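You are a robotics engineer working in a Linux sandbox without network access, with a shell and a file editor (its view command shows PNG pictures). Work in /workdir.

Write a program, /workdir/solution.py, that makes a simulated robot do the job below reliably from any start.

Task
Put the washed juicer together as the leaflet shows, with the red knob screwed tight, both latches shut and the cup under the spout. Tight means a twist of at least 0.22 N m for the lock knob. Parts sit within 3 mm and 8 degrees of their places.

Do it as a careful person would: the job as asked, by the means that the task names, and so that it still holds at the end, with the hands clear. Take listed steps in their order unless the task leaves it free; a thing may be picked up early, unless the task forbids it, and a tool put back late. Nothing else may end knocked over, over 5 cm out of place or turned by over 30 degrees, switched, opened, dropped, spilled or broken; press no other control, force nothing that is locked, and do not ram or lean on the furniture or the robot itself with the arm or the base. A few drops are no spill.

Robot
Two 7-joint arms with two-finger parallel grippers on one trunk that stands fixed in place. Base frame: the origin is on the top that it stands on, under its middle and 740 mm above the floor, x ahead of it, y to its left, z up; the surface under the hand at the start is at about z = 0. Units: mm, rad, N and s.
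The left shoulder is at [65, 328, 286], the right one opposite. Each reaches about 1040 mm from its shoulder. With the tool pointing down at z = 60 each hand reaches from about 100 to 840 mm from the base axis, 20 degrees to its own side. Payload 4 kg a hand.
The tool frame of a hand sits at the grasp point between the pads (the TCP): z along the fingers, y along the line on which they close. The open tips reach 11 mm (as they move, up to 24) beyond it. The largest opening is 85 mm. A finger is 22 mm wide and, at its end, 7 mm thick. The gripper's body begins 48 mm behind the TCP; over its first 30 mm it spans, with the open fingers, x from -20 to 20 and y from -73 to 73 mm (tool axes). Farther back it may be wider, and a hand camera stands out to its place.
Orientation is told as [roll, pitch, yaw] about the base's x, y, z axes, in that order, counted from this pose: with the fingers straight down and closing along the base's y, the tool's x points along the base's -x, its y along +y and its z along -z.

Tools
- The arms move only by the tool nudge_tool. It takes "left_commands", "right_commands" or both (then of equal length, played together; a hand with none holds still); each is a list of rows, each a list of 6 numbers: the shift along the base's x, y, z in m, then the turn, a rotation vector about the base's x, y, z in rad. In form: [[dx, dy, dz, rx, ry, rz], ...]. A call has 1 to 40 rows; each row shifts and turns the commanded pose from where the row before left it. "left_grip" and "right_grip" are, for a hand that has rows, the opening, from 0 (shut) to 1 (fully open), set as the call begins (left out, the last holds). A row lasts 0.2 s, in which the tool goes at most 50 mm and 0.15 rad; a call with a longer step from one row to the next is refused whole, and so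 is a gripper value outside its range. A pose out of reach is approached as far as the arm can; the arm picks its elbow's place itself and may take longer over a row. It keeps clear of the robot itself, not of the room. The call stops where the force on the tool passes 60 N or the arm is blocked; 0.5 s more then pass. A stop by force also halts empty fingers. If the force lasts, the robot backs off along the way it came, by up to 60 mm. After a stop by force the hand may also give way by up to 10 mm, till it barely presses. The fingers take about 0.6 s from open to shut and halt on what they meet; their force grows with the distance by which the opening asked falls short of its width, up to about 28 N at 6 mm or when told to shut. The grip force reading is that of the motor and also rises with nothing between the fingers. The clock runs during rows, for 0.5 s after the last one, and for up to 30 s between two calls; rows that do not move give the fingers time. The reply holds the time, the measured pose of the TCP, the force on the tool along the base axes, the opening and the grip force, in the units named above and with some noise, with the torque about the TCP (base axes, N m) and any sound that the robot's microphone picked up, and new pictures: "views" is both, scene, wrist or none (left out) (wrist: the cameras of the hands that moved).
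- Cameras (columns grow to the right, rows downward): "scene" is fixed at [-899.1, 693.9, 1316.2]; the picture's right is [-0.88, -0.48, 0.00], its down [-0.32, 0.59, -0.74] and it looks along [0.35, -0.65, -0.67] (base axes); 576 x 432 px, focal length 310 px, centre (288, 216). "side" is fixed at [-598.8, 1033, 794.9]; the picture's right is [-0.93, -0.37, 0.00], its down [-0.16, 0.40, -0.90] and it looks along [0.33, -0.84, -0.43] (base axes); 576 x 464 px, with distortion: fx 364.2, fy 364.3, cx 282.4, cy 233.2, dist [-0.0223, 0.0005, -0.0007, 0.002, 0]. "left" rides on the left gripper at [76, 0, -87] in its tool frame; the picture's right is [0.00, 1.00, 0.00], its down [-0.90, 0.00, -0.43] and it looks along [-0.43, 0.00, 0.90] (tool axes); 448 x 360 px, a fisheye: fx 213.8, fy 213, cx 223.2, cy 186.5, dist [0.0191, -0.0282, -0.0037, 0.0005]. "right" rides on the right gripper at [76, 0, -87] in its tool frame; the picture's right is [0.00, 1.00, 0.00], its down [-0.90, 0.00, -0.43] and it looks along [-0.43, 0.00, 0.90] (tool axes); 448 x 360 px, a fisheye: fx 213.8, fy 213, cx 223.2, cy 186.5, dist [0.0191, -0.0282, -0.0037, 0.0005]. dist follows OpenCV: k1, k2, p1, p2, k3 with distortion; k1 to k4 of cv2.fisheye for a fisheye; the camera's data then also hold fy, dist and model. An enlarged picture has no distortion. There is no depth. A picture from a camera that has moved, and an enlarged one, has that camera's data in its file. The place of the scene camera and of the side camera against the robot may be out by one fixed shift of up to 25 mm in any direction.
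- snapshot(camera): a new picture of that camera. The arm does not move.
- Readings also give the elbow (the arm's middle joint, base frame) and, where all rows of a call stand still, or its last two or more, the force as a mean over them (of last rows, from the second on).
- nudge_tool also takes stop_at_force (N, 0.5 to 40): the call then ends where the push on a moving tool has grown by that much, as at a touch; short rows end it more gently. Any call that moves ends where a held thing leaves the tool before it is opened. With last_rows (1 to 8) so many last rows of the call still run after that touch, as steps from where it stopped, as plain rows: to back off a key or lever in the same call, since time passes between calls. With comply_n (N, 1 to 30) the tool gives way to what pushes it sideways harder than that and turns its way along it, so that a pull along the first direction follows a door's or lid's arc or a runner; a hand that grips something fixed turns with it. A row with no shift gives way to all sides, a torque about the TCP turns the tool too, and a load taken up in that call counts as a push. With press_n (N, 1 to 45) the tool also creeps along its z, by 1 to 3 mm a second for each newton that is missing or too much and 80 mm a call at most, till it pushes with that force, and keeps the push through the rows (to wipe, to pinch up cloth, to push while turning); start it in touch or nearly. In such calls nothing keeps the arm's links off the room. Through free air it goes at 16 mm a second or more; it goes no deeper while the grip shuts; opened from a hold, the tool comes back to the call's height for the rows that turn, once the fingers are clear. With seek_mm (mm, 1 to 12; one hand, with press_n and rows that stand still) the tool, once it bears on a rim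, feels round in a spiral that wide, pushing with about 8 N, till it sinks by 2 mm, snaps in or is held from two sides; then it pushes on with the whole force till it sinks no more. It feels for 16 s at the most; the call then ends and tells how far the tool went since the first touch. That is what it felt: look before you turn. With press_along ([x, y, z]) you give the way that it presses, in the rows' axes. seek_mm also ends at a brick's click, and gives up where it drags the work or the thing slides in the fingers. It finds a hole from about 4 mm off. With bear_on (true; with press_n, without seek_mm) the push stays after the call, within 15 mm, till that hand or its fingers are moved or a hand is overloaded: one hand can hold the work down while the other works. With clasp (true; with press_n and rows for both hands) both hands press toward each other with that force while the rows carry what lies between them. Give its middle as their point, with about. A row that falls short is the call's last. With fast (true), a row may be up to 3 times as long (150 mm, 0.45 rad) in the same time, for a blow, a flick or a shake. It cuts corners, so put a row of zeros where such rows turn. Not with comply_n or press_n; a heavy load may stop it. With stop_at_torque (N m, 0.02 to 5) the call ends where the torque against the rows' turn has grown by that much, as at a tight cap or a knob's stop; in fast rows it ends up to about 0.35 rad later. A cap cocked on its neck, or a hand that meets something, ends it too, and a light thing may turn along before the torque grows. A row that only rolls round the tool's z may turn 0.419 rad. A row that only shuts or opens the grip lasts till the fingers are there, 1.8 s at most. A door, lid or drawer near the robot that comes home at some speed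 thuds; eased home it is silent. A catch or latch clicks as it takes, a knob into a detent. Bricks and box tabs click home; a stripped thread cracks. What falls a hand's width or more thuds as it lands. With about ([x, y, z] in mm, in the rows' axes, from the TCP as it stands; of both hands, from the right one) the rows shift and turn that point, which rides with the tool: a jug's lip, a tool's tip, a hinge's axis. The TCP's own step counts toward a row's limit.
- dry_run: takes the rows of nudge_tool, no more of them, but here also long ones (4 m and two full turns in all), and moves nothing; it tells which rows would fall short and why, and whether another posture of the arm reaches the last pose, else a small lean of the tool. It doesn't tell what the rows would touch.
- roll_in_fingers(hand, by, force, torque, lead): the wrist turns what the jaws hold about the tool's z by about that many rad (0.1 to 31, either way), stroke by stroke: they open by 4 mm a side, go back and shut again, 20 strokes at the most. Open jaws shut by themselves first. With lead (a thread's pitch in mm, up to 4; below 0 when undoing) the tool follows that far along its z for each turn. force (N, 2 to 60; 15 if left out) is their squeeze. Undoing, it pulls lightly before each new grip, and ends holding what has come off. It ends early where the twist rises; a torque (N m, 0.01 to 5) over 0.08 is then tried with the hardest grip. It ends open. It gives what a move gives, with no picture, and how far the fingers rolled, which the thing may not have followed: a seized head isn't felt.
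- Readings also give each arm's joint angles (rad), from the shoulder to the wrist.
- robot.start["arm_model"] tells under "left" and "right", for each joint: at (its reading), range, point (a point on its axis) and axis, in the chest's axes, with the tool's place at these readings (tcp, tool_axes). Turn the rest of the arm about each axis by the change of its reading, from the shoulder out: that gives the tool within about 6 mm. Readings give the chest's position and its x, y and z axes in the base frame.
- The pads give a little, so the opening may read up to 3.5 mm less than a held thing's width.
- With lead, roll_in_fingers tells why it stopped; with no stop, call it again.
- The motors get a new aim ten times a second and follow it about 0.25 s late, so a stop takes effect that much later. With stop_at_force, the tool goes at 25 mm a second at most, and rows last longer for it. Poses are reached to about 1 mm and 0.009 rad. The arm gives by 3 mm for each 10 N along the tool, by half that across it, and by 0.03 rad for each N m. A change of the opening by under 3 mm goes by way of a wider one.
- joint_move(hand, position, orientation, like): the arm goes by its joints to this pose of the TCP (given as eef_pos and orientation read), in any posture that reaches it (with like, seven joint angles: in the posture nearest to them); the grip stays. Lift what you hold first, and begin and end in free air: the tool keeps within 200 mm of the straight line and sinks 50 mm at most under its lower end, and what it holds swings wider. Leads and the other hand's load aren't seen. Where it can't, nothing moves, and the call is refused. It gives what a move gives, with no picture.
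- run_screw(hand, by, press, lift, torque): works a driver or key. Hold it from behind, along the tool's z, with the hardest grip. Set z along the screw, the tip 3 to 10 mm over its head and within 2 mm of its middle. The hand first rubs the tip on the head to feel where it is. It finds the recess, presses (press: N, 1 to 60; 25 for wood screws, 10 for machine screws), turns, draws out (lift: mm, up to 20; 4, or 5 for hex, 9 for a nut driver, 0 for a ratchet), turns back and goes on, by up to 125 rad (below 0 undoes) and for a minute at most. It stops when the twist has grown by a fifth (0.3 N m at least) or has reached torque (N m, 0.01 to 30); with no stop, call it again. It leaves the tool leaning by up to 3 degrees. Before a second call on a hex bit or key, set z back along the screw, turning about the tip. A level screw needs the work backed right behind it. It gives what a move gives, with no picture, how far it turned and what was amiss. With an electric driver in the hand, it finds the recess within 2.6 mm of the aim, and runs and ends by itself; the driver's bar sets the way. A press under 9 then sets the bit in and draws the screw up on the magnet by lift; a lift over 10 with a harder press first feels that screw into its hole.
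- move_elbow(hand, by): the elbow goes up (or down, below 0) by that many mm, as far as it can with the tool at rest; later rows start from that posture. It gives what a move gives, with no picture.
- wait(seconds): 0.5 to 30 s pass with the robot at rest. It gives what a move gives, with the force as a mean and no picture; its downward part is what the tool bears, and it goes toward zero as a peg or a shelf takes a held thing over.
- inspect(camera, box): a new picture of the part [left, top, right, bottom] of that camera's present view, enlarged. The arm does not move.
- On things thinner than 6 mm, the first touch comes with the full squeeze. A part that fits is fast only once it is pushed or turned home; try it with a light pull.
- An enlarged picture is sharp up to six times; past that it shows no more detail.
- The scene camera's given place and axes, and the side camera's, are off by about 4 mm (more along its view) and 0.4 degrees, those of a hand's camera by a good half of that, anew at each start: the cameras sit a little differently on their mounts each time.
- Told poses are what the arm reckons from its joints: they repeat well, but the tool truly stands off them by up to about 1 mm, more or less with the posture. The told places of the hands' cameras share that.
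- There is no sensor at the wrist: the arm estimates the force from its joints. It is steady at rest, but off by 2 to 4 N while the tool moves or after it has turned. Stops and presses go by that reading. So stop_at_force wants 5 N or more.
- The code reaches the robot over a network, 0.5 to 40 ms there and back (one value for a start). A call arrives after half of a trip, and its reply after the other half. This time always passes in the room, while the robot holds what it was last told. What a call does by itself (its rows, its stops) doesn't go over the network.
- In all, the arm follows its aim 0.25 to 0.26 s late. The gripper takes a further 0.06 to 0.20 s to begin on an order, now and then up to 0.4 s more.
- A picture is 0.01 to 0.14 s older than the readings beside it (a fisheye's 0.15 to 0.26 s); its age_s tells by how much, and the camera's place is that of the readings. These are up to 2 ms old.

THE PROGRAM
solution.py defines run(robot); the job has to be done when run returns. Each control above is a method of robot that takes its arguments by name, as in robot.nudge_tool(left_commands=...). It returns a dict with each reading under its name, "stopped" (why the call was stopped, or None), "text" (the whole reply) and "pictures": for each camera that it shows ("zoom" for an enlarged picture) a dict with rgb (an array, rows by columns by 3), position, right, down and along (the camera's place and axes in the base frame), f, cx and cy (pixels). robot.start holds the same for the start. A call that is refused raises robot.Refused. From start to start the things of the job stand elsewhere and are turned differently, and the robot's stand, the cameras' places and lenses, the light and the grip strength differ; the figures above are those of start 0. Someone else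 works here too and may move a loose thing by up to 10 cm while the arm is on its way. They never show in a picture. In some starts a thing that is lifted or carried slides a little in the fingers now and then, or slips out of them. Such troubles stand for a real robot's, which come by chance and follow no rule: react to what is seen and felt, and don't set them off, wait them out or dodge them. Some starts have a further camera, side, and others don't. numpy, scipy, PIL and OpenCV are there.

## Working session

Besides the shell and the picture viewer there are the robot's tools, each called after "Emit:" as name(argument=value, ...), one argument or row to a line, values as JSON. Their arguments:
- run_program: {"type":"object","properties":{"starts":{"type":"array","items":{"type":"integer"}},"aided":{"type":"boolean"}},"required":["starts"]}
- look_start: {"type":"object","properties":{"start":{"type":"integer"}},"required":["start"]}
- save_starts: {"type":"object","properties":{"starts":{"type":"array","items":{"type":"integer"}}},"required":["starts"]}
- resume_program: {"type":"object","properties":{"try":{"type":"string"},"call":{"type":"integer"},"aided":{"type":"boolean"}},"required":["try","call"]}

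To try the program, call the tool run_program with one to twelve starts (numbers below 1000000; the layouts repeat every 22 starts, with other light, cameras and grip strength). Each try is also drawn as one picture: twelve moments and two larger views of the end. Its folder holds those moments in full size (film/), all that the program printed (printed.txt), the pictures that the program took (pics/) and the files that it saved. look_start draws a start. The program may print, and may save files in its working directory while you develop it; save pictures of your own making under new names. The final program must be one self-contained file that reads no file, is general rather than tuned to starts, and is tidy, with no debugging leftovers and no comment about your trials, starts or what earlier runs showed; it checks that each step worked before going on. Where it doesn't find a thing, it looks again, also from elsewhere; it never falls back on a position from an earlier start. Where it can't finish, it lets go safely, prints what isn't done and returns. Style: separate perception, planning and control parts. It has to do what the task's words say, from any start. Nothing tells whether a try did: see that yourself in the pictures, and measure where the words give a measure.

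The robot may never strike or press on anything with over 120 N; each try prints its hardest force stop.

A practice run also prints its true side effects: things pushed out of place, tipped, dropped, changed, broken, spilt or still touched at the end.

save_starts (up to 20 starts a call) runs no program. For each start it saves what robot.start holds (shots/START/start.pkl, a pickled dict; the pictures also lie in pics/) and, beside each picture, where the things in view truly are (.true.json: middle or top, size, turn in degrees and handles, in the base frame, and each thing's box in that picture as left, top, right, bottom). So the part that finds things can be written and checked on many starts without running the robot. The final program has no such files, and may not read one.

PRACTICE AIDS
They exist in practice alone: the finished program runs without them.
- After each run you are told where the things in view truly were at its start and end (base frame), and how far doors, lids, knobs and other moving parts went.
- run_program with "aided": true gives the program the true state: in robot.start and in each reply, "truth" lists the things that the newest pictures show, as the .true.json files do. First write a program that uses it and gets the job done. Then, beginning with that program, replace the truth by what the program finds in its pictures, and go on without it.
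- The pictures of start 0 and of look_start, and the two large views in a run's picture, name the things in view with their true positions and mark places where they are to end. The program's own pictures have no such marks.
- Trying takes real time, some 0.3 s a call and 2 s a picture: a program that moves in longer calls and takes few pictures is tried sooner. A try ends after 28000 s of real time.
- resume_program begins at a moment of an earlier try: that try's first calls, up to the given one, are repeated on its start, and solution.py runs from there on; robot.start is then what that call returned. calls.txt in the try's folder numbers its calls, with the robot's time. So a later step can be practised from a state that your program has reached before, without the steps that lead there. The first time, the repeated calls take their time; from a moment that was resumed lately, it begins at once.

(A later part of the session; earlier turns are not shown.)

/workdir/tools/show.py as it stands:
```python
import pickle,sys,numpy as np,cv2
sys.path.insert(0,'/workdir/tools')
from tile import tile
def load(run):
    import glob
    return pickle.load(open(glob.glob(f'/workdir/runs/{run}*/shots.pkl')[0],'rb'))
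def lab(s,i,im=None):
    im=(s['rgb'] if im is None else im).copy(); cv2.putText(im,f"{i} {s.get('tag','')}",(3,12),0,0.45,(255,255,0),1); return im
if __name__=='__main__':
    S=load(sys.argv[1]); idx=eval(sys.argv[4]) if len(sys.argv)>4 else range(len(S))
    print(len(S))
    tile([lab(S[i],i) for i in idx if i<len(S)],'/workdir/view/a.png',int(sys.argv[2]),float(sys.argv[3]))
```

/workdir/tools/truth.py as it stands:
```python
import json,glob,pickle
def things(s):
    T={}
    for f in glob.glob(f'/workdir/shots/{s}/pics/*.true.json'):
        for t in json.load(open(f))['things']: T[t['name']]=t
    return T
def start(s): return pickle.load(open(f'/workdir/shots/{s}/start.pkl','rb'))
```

View /workdir/start0/pics/000_scene.png

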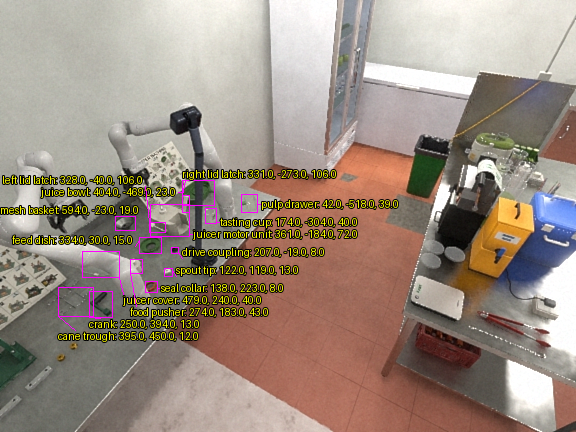

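View /workdir/view/leaflet.png

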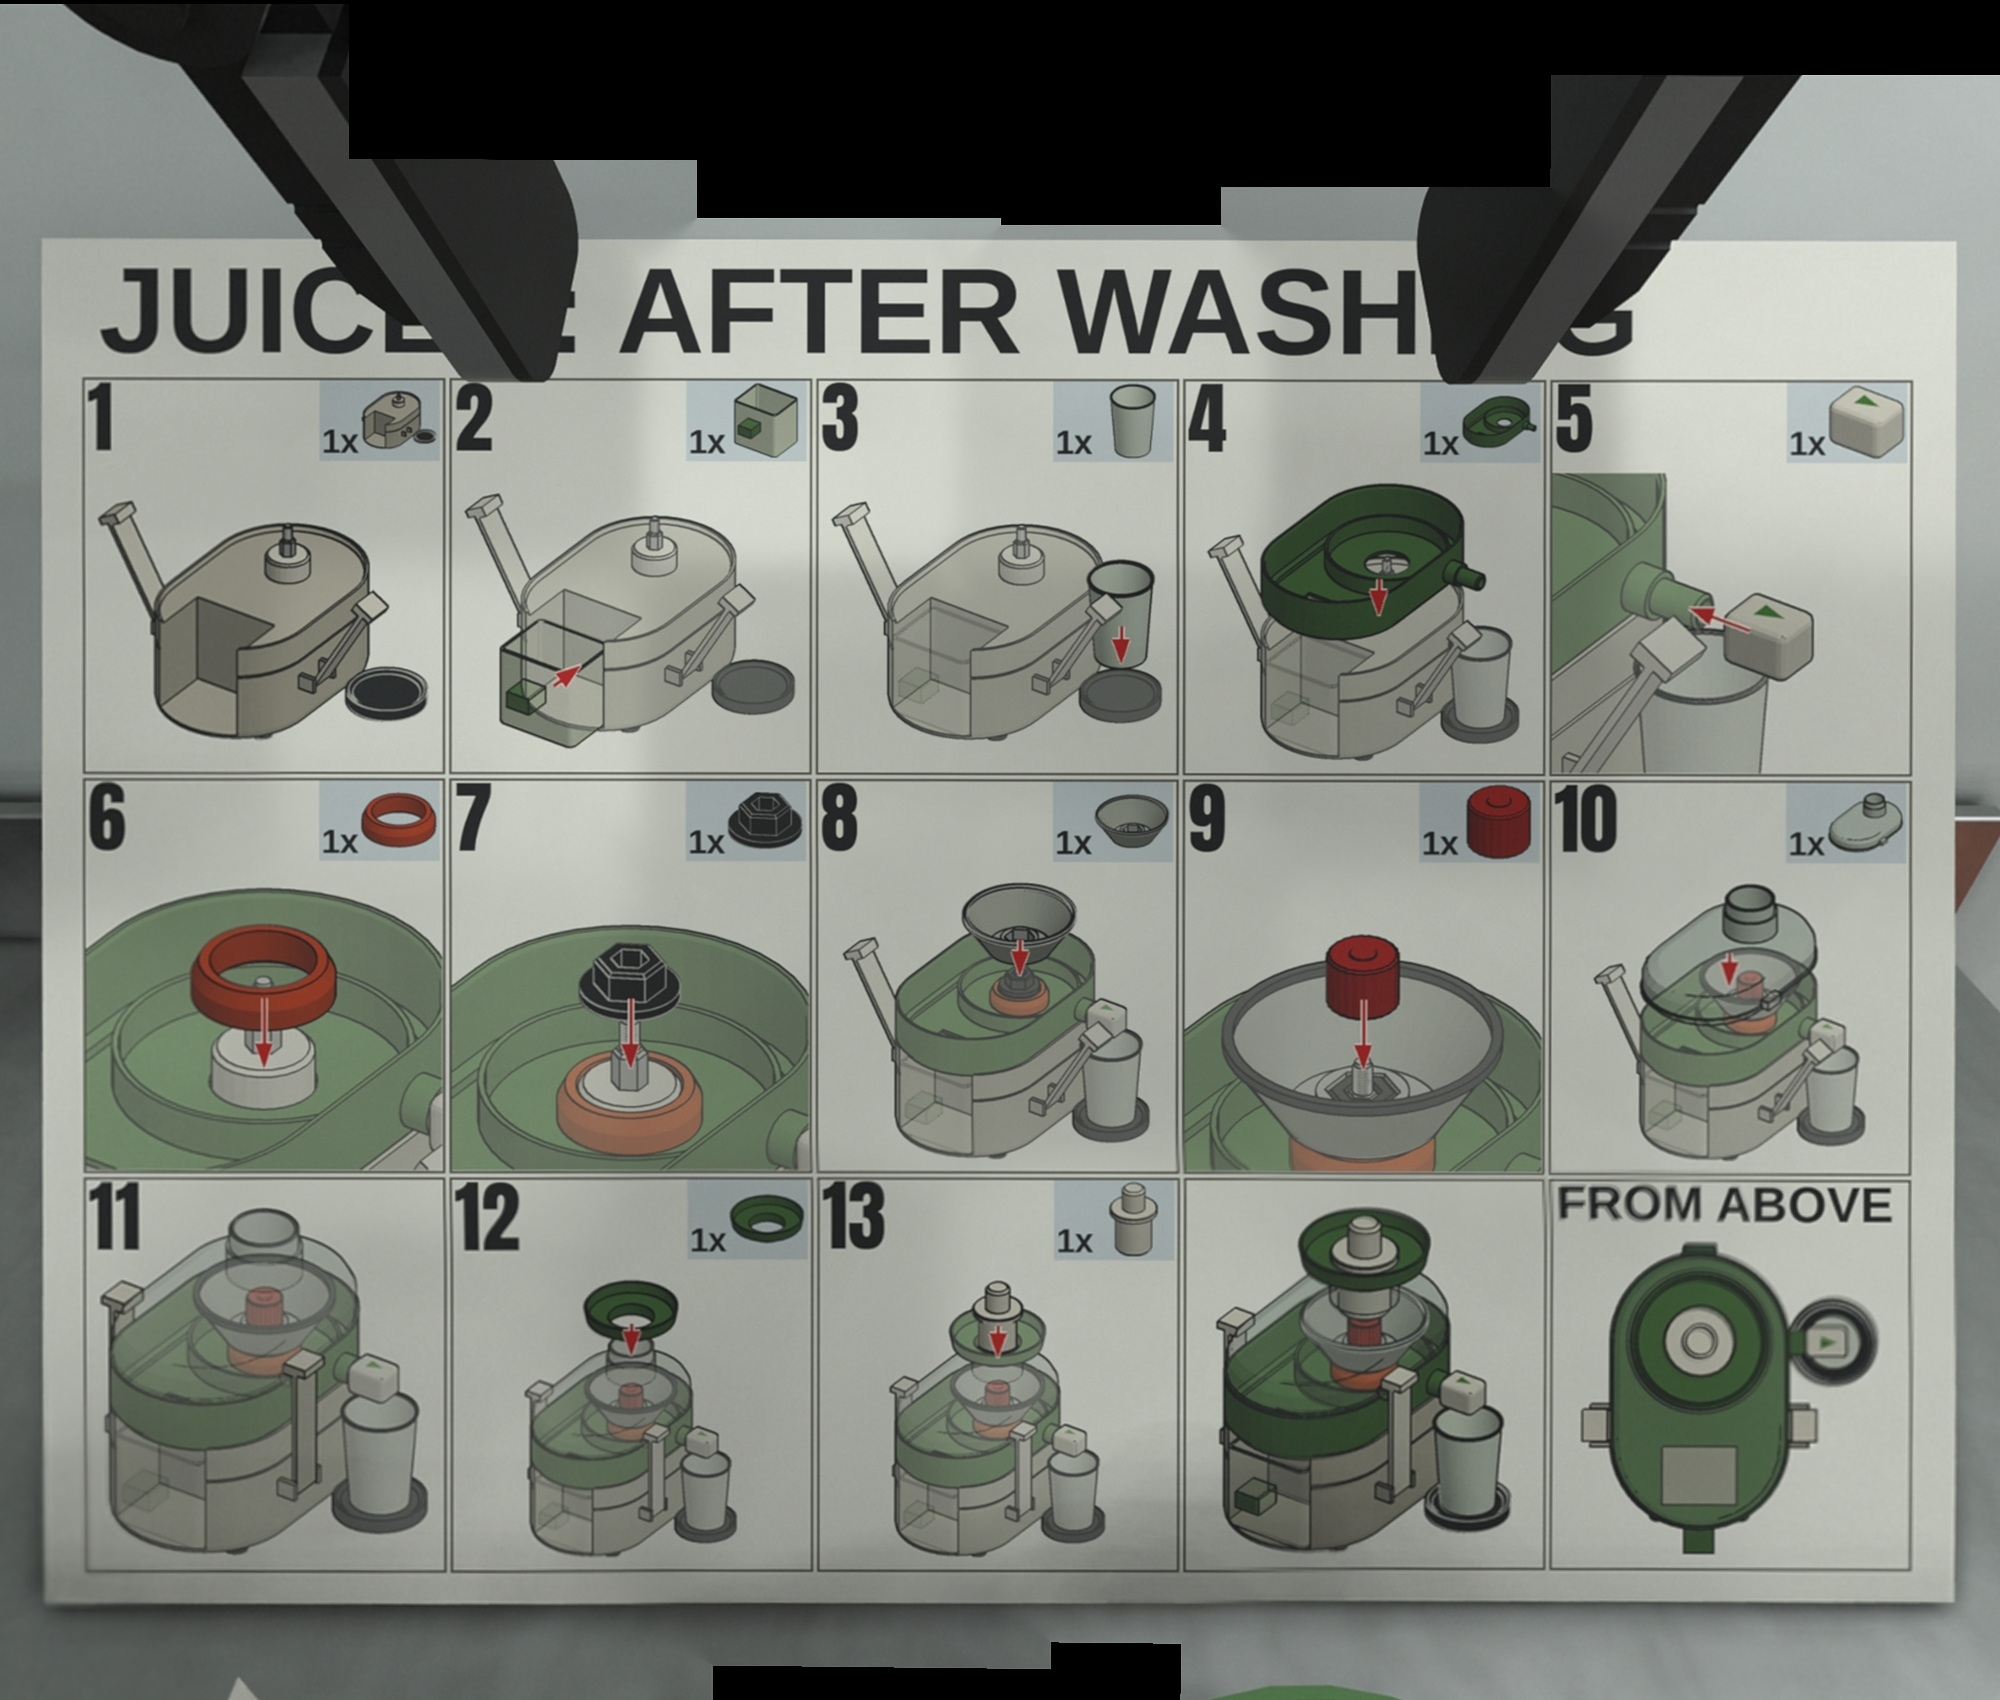

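```bash
cd /workdir; cat tools/explore2.py | head -60; cat tools/tile.py; cat tools/layouts.py; python3 tools/show.py 009_start0 6 0.6 "range(18)"; ls view
```

```text
import sys,time; sys.path.insert(0,'/workdir/tools')
from dev import *
def views(b,robot,h,todo):
    for name,rad,dist,els,off in todo:
        for el,n in els:
            cand=[]
            t=b.truth[name]; X=apply(upright(*t['centre'],math.radians(t['yaw'])),off)
            for az in range(0,360,20):
              for dd in (1,1.3,1.6):
                T=look_pose(X,dist*dd,el,az,up=15)
                if not free(T,b.truth): continue
                q,ok,P=b.kin[h].ik(T,b.q(h)[None],it=40)
                if ok[0] and P[0,3:,2].min()>130: cand.append((np.abs(q[0]-b.q(h)).max()+dd*4,az,T,q[0]))
                break
            cand.sort(key=lambda c:c[0]); used=[]
            for c,az,T,q in cand:
                if len(used)>=n: break
                if any(abs(wrap(az-u,360))<70 for u in used): continue
                try:
                    U=b.pose(h); U[2,3]=max(U[2,3],260); b.go(h,U)
                    U=T.copy(); U[2,3]=max(U[2,3],260); b.jm(h,U,q); b.go(h,T,pad=1)
                except robot.Refused as e:
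                    continue
                if gap(b.pose(h),T)[0]>20: continue
                b.zoom(h,X,rad,f'{name} {el} {az}'); used.append(az); b.save()
def run(robot):
    b=Bot(robot); b.st0pics=robot.start['pictures']
    import truth as tr
    s=[s for s in range(22) if tr.things(s)['juicer motor unit']['centre']==b.truth['juicer motor unit']['centre']][0]
    b.truth.update(tr.things(s)); t0=time.time()
    if s==9:
        G=frame([400,-130,380],TOOL_DOWN@rot([0,0,math.pi/2]))
        b.jm('left',frame([400,350,420],TOOL_DOWN)); b.jm('right',G)
        X=G[:3,3]+[0,0,60]
        b.jm('left',look_pose(X,260,0,90,up=12))
        for g in (1,0.7,0.4,0.15,0):
            b.grip('right',g); b.zoom('left',X,110,f'grip {g}'); b.zoom('right',b.pose('right')[:3,3],65,f'own {g}')
        for a in (math.pi/2,math.pi):
            b.go('right',G@turn(z=-a),pad=1); b.zoom('left',X,130,f'side {a:.1f}')
            b.zoom('left',X+[0,0,110],130,f'side {a:.1f}')
        b.grip('right',1);b.zoom('left',X,110,f'back open')
        b.save()
        for d in (0,0,0.3,0.3,0.3,1,1,-1,-0.3,-0.3,-0.3,0,10,-10,0):
            b.upd(robot.nudge_tool(right_commands=[[d/1000,0,0,0,0,0]])); print(d,b.st['clock'],b.st['right_eef_pos'],b.st['right_orientation'])
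        b.snap('left')
        for c in ('side','scene'):
            r=robot.inspect(camera=c,box=[0,0,330,400]); b.shots.append(r['pictures']['zoom'])
        b.save()
    else:
        b.jm('right',frame([350,-600,420],TOOL_DOWN))
        E=((88,1),(50,1),(22,1))
        views(b,robot,'left',[('spout tip',28,110,((88,1),(50,2),(20,4)),(0,0,0)),('seal collar',36,110,E,(0,0,0)),('feed dish',68,170,E,(0,0,0)),('juicer cover',45,130,((88,1),(50,1),(15,1)),(0,40,15))])
    print('real',time.time()-t0,t0%10000)
import sys
from PIL import Image, ImageDraw
def tile(files,out,cols=4,scale=1.0,rot=False,label=True):
    ims=[Image.open(f).convert('RGB') if isinstance(f,str) else Image.fromarray(f) for f in files]
    if rot: ims=[i.rotate(180) for i in ims]
    ims=[i.resize((int(i.width*scale),int(i.height*scale)),Image.LANCZOS) for i in ims]
    W=max(i.width for i in ims);H=max(i.height for i in ims)
    rows=(len(ims)+cols-1)//cols
    im=Image.new('RGB',(W*min(cols,len(ims)),H*rows))
    for k,i in enumerate(ims):
        if label and isinstance(files[k],str): ImageDraw.Draw(i).text((2,2),files[k].split('/')[-1],fill=(255,255,0))
        im.paste(i,((k%cols)*W,(k//cols)*H))
    im.save(out)
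if __name__=='__main__':
    tile(sys.argv[4:],sys.argv[1],int(sys.argv[2]),float(sys.argv[3]))
from truth import *
import numpy as np,cv2,math,sys
from tile import tile
def plot(s,sc=.36):
    T=things(s); im=np.full((int(900*sc),int(1850*sc),3),255,np.uint8)
    f=lambda x,y:(int((750-y)*sc),int((780-x)*sc))
    for c in((60,330,46),(60,-330,46),(0,0,50)): cv2.circle(im,f(*c[:2]),int(c[2]*sc),(120,120,120),-1)
    for n,t in T.items():
        if 'size' not in t: continue
        a=math.radians(t['yaw']); R=np.array([[math.cos(a),-math.sin(a)],[math.sin(a),math.cos(a)]])
        P=np.array([[-1,-1],[1,-1],[1,1],[-1,1]])*np.array(t['size'][:2])/2@R.T+t['centre'][:2]
        job=any(k in n for k in 'juice pulp cup knob coupl basket pusher collar dish spout latch'.split()) and 'leaflet' not in n
        cv2.polylines(im,[np.array([f(*p) for p in P])],True,(0,120,0) if job else (200,0,0),1)
        if 'motor' in n: cv2.line(im,f(*t['centre'][:2]),f(*(t['centre'][:2]+R@[0,-110])),(0,0,255),2)
        if job and 'latch' not in n: cv2.putText(im,n.split()[-1][:4],(f(*t['centre'][:2])[0]-12,f(*t['centre'][:2])[1]+3),0,.35,(0,0,0),1)
    cv2.putText(im,str(s),(3,15),0,.6,(0,0,0),2); im[-1]=0; im[:,-1]=0; return im
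if __name__=='__main__':
    tile([plot(s) for s in range(21)],'/workdir/view/a.png',3,1)
    N={}
    for s in range(22):
        for n,t in things(s).items(): N.setdefault(n,[]).append(t)
    for n,v in N.items(): print(n,len(v),v[0].get('size'),[k for k in v[0] if k not in('name','centre','size','yaw','box','tilt')])
    m=start(0)['arm_model']
    for h in m: print(h,m[h])
18
a.png
b.png
leaflet.png
```

View /workdir/view/a.png

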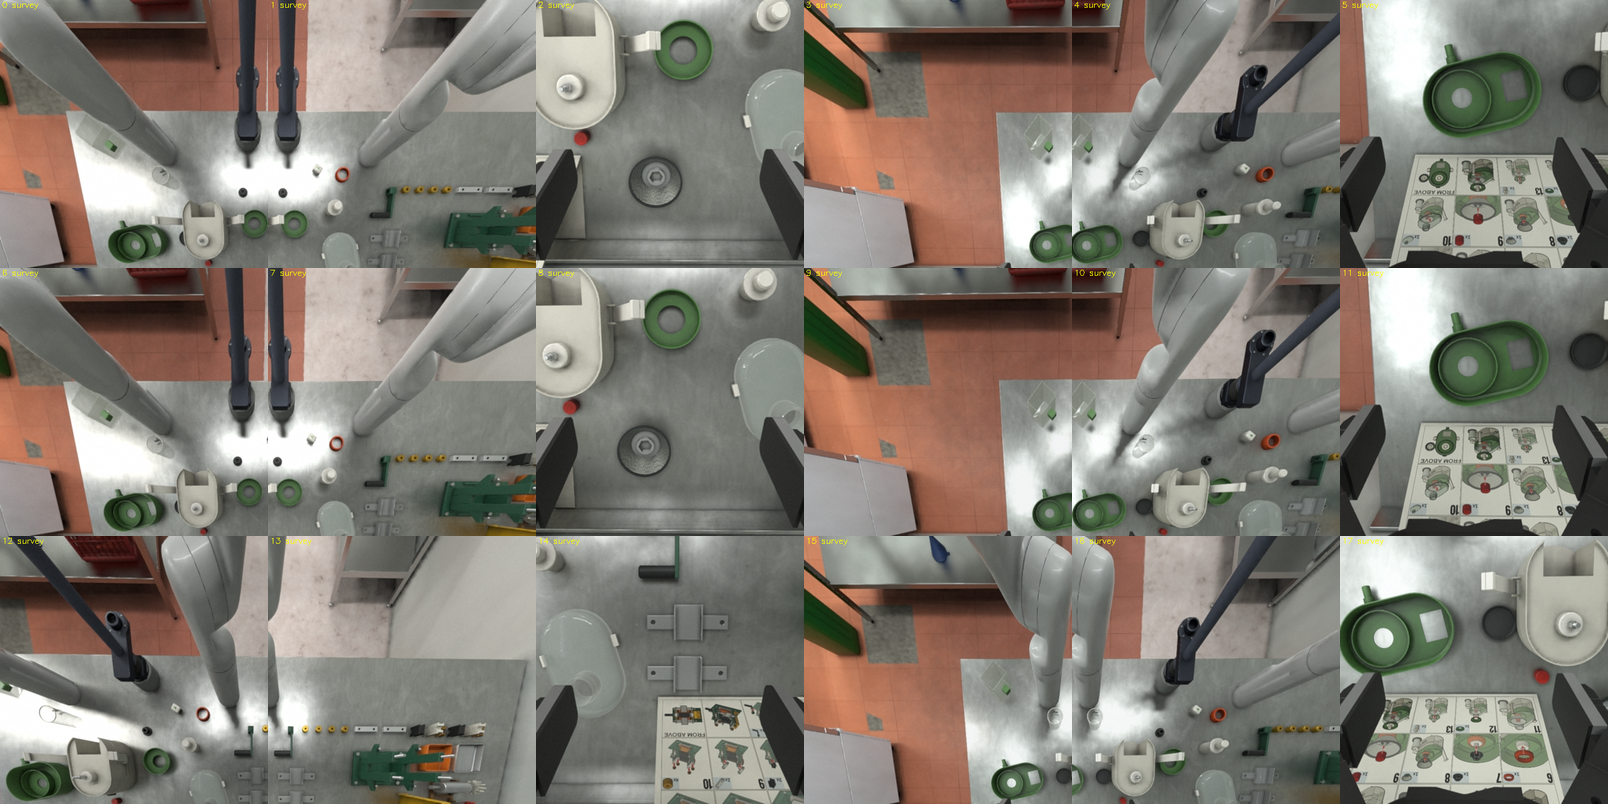

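```bash
cd /workdir; python3 tools/layouts.py | head -30 | cut -c1-150; cp view/a.png view/layouts.png; python3 - <<'E'
import pickle,numpy as np
S=pickle.load(open('/workdir/runs/009_start0/shots.pkl','rb'))
for s in S[:18]: print(s['hand'],np.round(s['position']),np.round(s['along'],2),round(s['f']),s['box'],s['rgb'].shape, round(s['cx']),round(s['cy']))
E
```

```text
juicer motor unit 22 [230.0, 231.0, 144.0] ['foot_top_z']
pulp drawer 22 [80.0, 90.0, 78.0] ['foot_top_z', 'handles']
juice bowl 22 [180.0, 224.0, 45.0] ['foot_top_z', 'handles']
seal collar 22 [56.0, 56.0, 15.0] ['foot_top_z']
drive coupling 22 [38.0, 39.0, 16.0] ['foot_top_z']
mesh basket 22 [108.0, 108.0, 38.0] ['foot_top_z', 'handles']
juicer cover 22 [160.0, 224.0, 80.0] ['foot_top_z', 'handles']
feed dish 22 [110.0, 110.0, 30.0] ['foot_top_z', 'handles']
food pusher 22 [58.0, 58.0, 86.0] ['foot_top_z']
spout tip 22 [33.0, 25.0, 25.0] ['foot_top_z']
tasting cup 22 [57.0, 57.0, 80.0] ['foot_top_z']
lock knob 22 [28.0, 28.0, 22.0] ['foot_top_z']
left lid latch 22 None ['handles', 'moves', 'axis', 'pivot', 'now', 'shut_open']
right lid latch 21 None ['handles', 'moves', 'axis', 'pivot', 'now', 'shut_open']
crank 6 [82.0, 26.0, 121.0] ['foot_top_z', 'handles']
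cane trough 8 [164.0, 70.0, 24.0] ['foot_top_z', 'handles']
juicer leaflet 16 [420.0, 193.0, 265.0] ['foot_top_z']
cane mill leaflet 1 [420.0, 193.0, 265.0] ['foot_top_z']
left {'at': [1.92841, -0.48031, 1.17216, 1.65073, 0.44558, 1.67918, 2.39285], 'range': [[-3.05433, 3.05433], [-2.19911, 2.19911], [-3.05433, 3.05433],
right {'at': [0.56165, 0.2515, -0.19879, 1.46102, 0.04974, 1.43414, 2.38063], 'range': [[-3.05433, 3.05433], [-2.19911, 2.19911], [-3.05433, 3.05433],Traceback (most recent call last):
  File "<stdin>", line 3, in <module>
KeyError: 'box'
```

View /workdir/view/layouts.png

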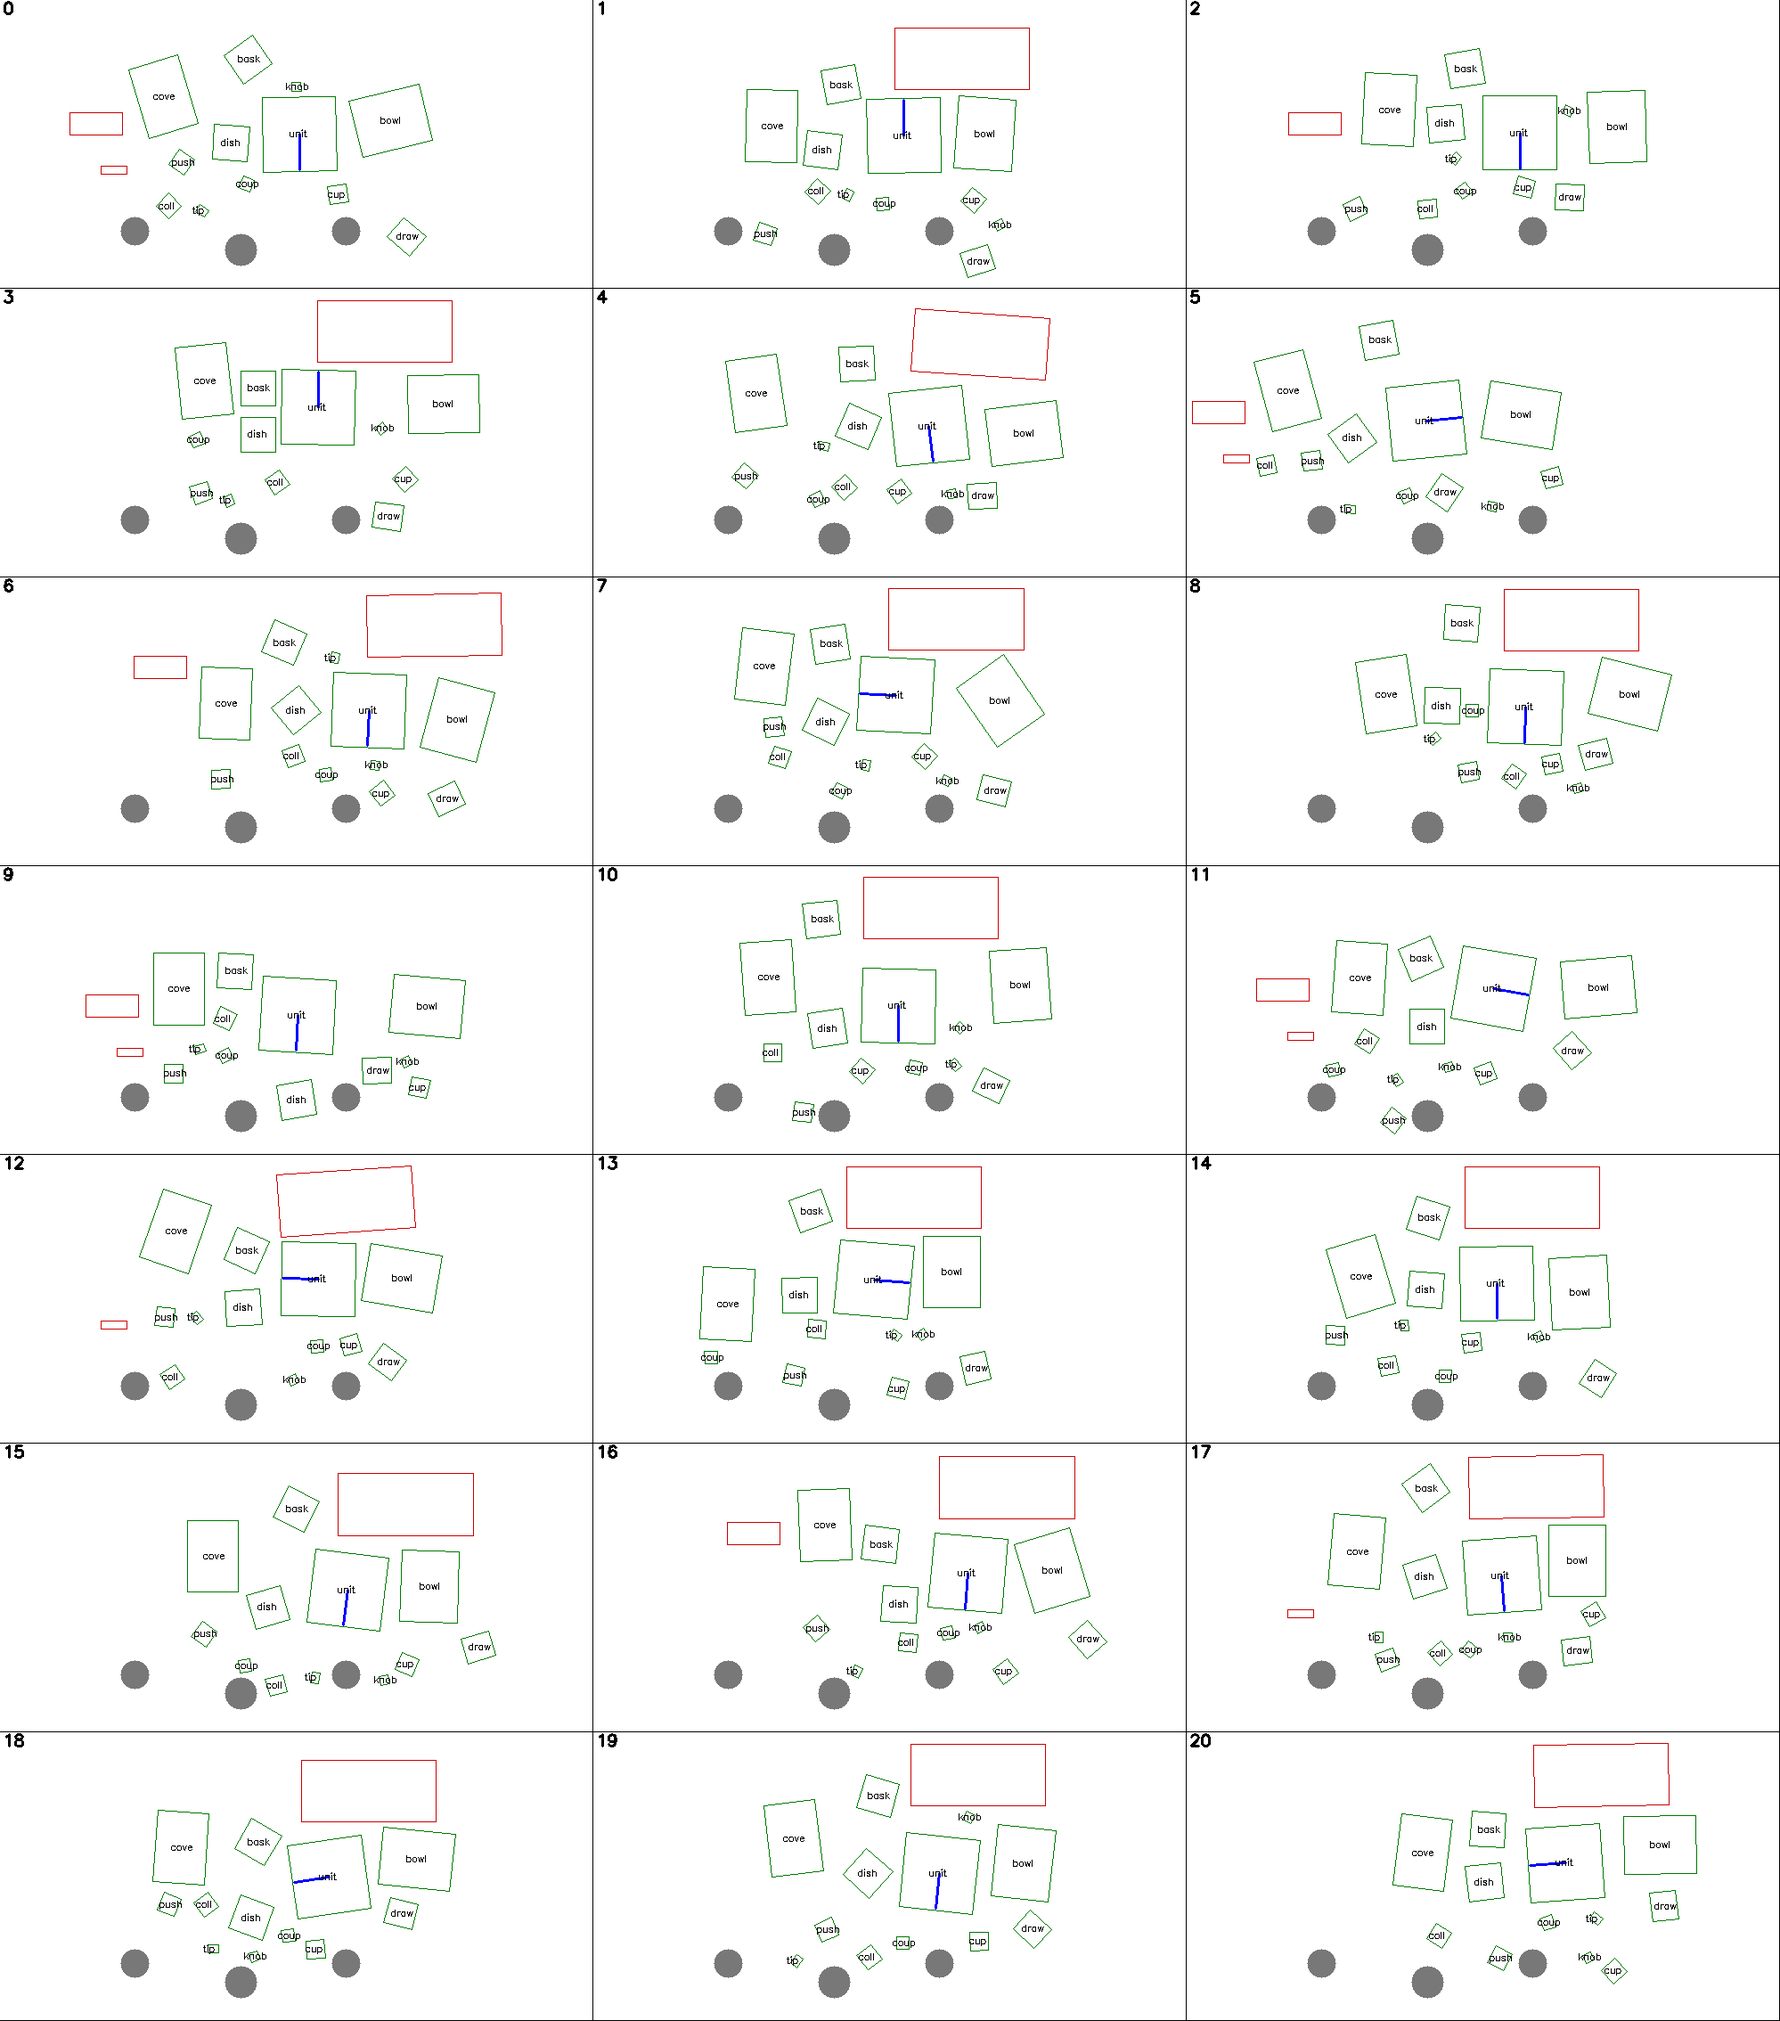

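```bash
cd /workdir; python3 - <<'E'
import pickle,numpy as np
S=pickle.load(open('/workdir/runs/009_start0/shots.pkl','rb'))
print(S[0].keys())
for s in S[:18]: print(s['hand'],np.round(s['position']),np.round(s['along'],2),round(s['f']),s['rgb'].shape, round(s['cx']),round(s['cy']))
print(S[17]['truth'])
E
cat runs/009_start0/calls.txt | head -30 | cut -c1-200
```

```text
dict_keys(['position', 'right', 'down', 'along', 'f', 'cx', 'cy', 'age_s', 'rgb', 'hand', 'tool', 'tag', 'q', 'truth'])
left [363.   4. 520.] [ 0.15 -0.01 -0.99] 193 (448, 448, 3) 414 414
left [363.   4. 520.] [ 0.15 -0.01 -0.99] 194 (448, 448, 3) 33 415
left [363.   4. 520.] [ 0.15 -0.01 -0.99] 427 (448, 448, 3) 222 174
right [ 365. -482.  513.] [ 0.15 -0.   -0.99] 193 (448, 448, 3) 414 414
right [ 365. -482.  513.] [ 0.15 -0.   -0.99] 194 (448, 448, 3) 33 415
right [ 365. -482.  513.] [ 0.15 -0.   -0.99] 427 (448, 448, 3) 222 174
left [365.  28. 522.] [ 0.14 -0.01 -0.99] 193 (448, 448, 3) 414 414
left [365.  28. 522.] [ 0.14 -0.01 -0.99] 194 (448, 448, 3) 33 415
left [365.  28. 522.] [ 0.14 -0.01 -0.99] 427 (448, 448, 3) 222 174
right [ 363. -492.  511.] [ 0.15 -0.01 -0.99] 193 (448, 448, 3) 414 414
right [ 363. -492.  511.] [ 0.15 -0.01 -0.99] 194 (448, 448, 3) 33 415
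right [ 363. -492.  511.] [ 0.15 -0.01 -0.99] 427 (448, 448, 3) 222 174
left [376. 408. 526.] [ 0.11  0.   -0.99] 193 (448, 448, 3) 414 414
left [376. 408. 526.] [ 0.11  0.   -0.99] 194 (448, 448, 3) 33 415
left [376. 408. 526.] [ 0.11  0.   -0.99] 427 (448, 448, 3) 222 174
right [ 376. -318.  526.] [ 0.11 -0.   -0.99] 193 (448, 448, 3) 414 414
right [ 376. -318.  526.] [ 0.11 -0.   -0.99] 194 (448, 448, 3) 33 415
right [ 376. -318.  526.] [ 0.11 -0.   -0.99] 427 (448, 448, 3) 222 174
{'juicer motor unit': {'name': 'juicer motor unit', 'centre': [361.0, -184.0, 72.0], 'size': [230.0, 231.0, 144.0], 'yaw': -89.0, 'tilt': 0, 'foot_top_z': [0.0, 144.0]}, 'pulp drawer': {'name': 'pulp drawer', 'centre': [42.0, -518.0, 39.0], 'size': [80.0, 90.0, 78.0], 'yaw': 139.0, 'tilt': 0, 'foot_top_z': [0.0, 78.0], 'handles': [[64.0, -492.0, 48.0]]}, 'juice bowl': {'name': 'juice bowl', 'centre': [404.0, -469.0, 23.0], 'size': [180.0, 224.0, 45.0], 'yaw': -166.0, 'tilt': 0, 'foot_top_z': [0.0, 45.0], 'handles': [[490.0, -448.0, 36.0]]}, 'seal collar': {'name': 'seal collar', 'centre': [138.0, 223.0, 8.0], 'size': [56.0, 56.0, 15.0], 'yaw': -45.0, 'tilt': 0, 'foot_top_z': [0.0, 15.0]}, 'drive coupling': {'name': 'drive coupling', 'centre': [207.0, -19.0, 8.0], 'size': [38.0, 39.0, 16.0], 'yaw': 67.0, 'tilt': 0, 'foot_top_z': [0.0, 16.0]}, 'mesh basket': {'name': 'mesh basket', 'centre': [594.0, -23.0, 19.0], 'size': [108.0, 108.0, 38.0], 'yaw': 125.0, 'tilt': 0, 'foot_top_z': [0.0, 38.0], 'handles': [[624.0, -66.0, 34.0]]}, 'juicer cover': {'name': 'juicer cover', 'centre': [479.0, 240.0, 40.0], 'size': [160.0, 224.0, 80.0], 'yaw': -73.0, 'tilt': 0, 'foot_top_z': [0.0, 80.0], 'handles': [[517.0, 252.0, 56.0]]}, 'feed dish': {'name': 'feed dish', 'centre': [334.0, 30.0, 15.0], 'size': [110.0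, 110.0, 30.0], 'yaw': -94.0, 'tilt': 0, 'foot_top_z': [0.0, 30.0], 'handles': [[338.0, 83.0, 24.0]]}, 'food pusher': {'name': 'food pusher', 'centre': [274.0, 183.0, 43.0], 'size': [58.0, 58.0, 86.0], 'yaw': -34.0, 'tilt': 0, 'foot_top_z': [0.0, 86.0]}, 'spout tip': {'name': 'spout tip', 'centre': [122.0, 119.0, 13.0], 'size': [33.0, 25.0, 25.0], 'yaw': -122.0, 'tilt': 0, 'foot_top_z': [0.0, 25.0]}, 'tasting cup': {'name': 'tasting cup', 'centre': [174.0, -304.0, 40.0], 'size': [57.0, 57.0, 80.0], 'yaw': -82.0, 'tilt': 0, 'foot_top_z': [0.0, 80.0]}, 'lock knob': {'name': 'lock knob', 'centre': [509.0, -174.0, 11.0], 'size': [28.0, 28.0, 22.0], 'yaw': -86.0, 'tilt': 0, 'foot_top_z': [0.0, 22.0]}, 'left lid latch': {'name': 'left lid latch', 'centre': [328.0, -40.0, 106.0], 'handles': [[327.0, -21.0, 135.0]], 'moves': 'turns', 'axis': [-1.0, -0.01, 0.0], 'pivot': [328.0, -73.0, 50.0], 'now': 30.0, 'shut_open': [0.0, 30.0]}, 'right lid latch': {'name': 'right lid latch', 'centre': [331.0, -273.0, 106.0], 'handles': [[331.0, -292.0, 135.0]], 'moves': 'turns', 'axis': [1.0, 0.01, 0.0], 'pivot': [330.0, -239.0, 50.0], 'now': 30.0, 'shut_open': [0.0, 30.0]}, 'crank': {'name': 'crank', 'centre': [250.0, 394.0, 13.0], 'size': [82.0, 26.0, 121.0], 'yaw': -90.0, 'tilt': 90, 'foot_top_z': [0.0, 26.0], 'handles': [[252.0, 427.0, 13.0]], 'box': [250, 47, 302, 108]}, 'cane trough': {'name': 'cane trough', 'centre': [500.0, 450.0, 12.0], 'size': [164.0, 70.0, 24.0], 'yaw': -90.0, 'tilt': 0, 'foot_top_z': [0.0, 24.0], 'handles': [[500.0, 450.0, 14.0]]}, 'juicer leaflet': {'name': 'juicer leaflet', 'centre': [646.0, -391.0, 133.0], 'size': [420.0, 193.0, 265.0], 'yaw': -90.0, 'tilt': 0, 'foot_top_z': [0.0, 265.0]}}
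1 8.3 s nudge_tool
2 8.3 s inspect
3 8.4 s inspect
4 8.4 s inspect
5 8.5 s inspect
6 8.5 s inspect
7 8.6 s inspect
8 9.3 s nudge_tool
9 9.3 s inspect
10 9.4 s inspect
11 9.4 s inspect
12 9.5 s inspect
13 9.6 s inspect
14 9.6 s inspect
15 12.9 s nudge_tool
16 13.0 s inspect
17 13.0 s inspect
18 13.1 s inspect
19 13.1 s inspect
20 13.2 s inspect
21 13.2 s inspect
22 14.0 s nudge_tool
23 14.8 s nudge_tool
24 15.5 s nudge_tool
25 16.2 s nudge_tool
26 17.0 s nudge_tool
27 17.7 s nudge_tool
28 18.5 s nudge_tool
29 19.2 s nudge_tool
30 19.9 s nudge_tool
```

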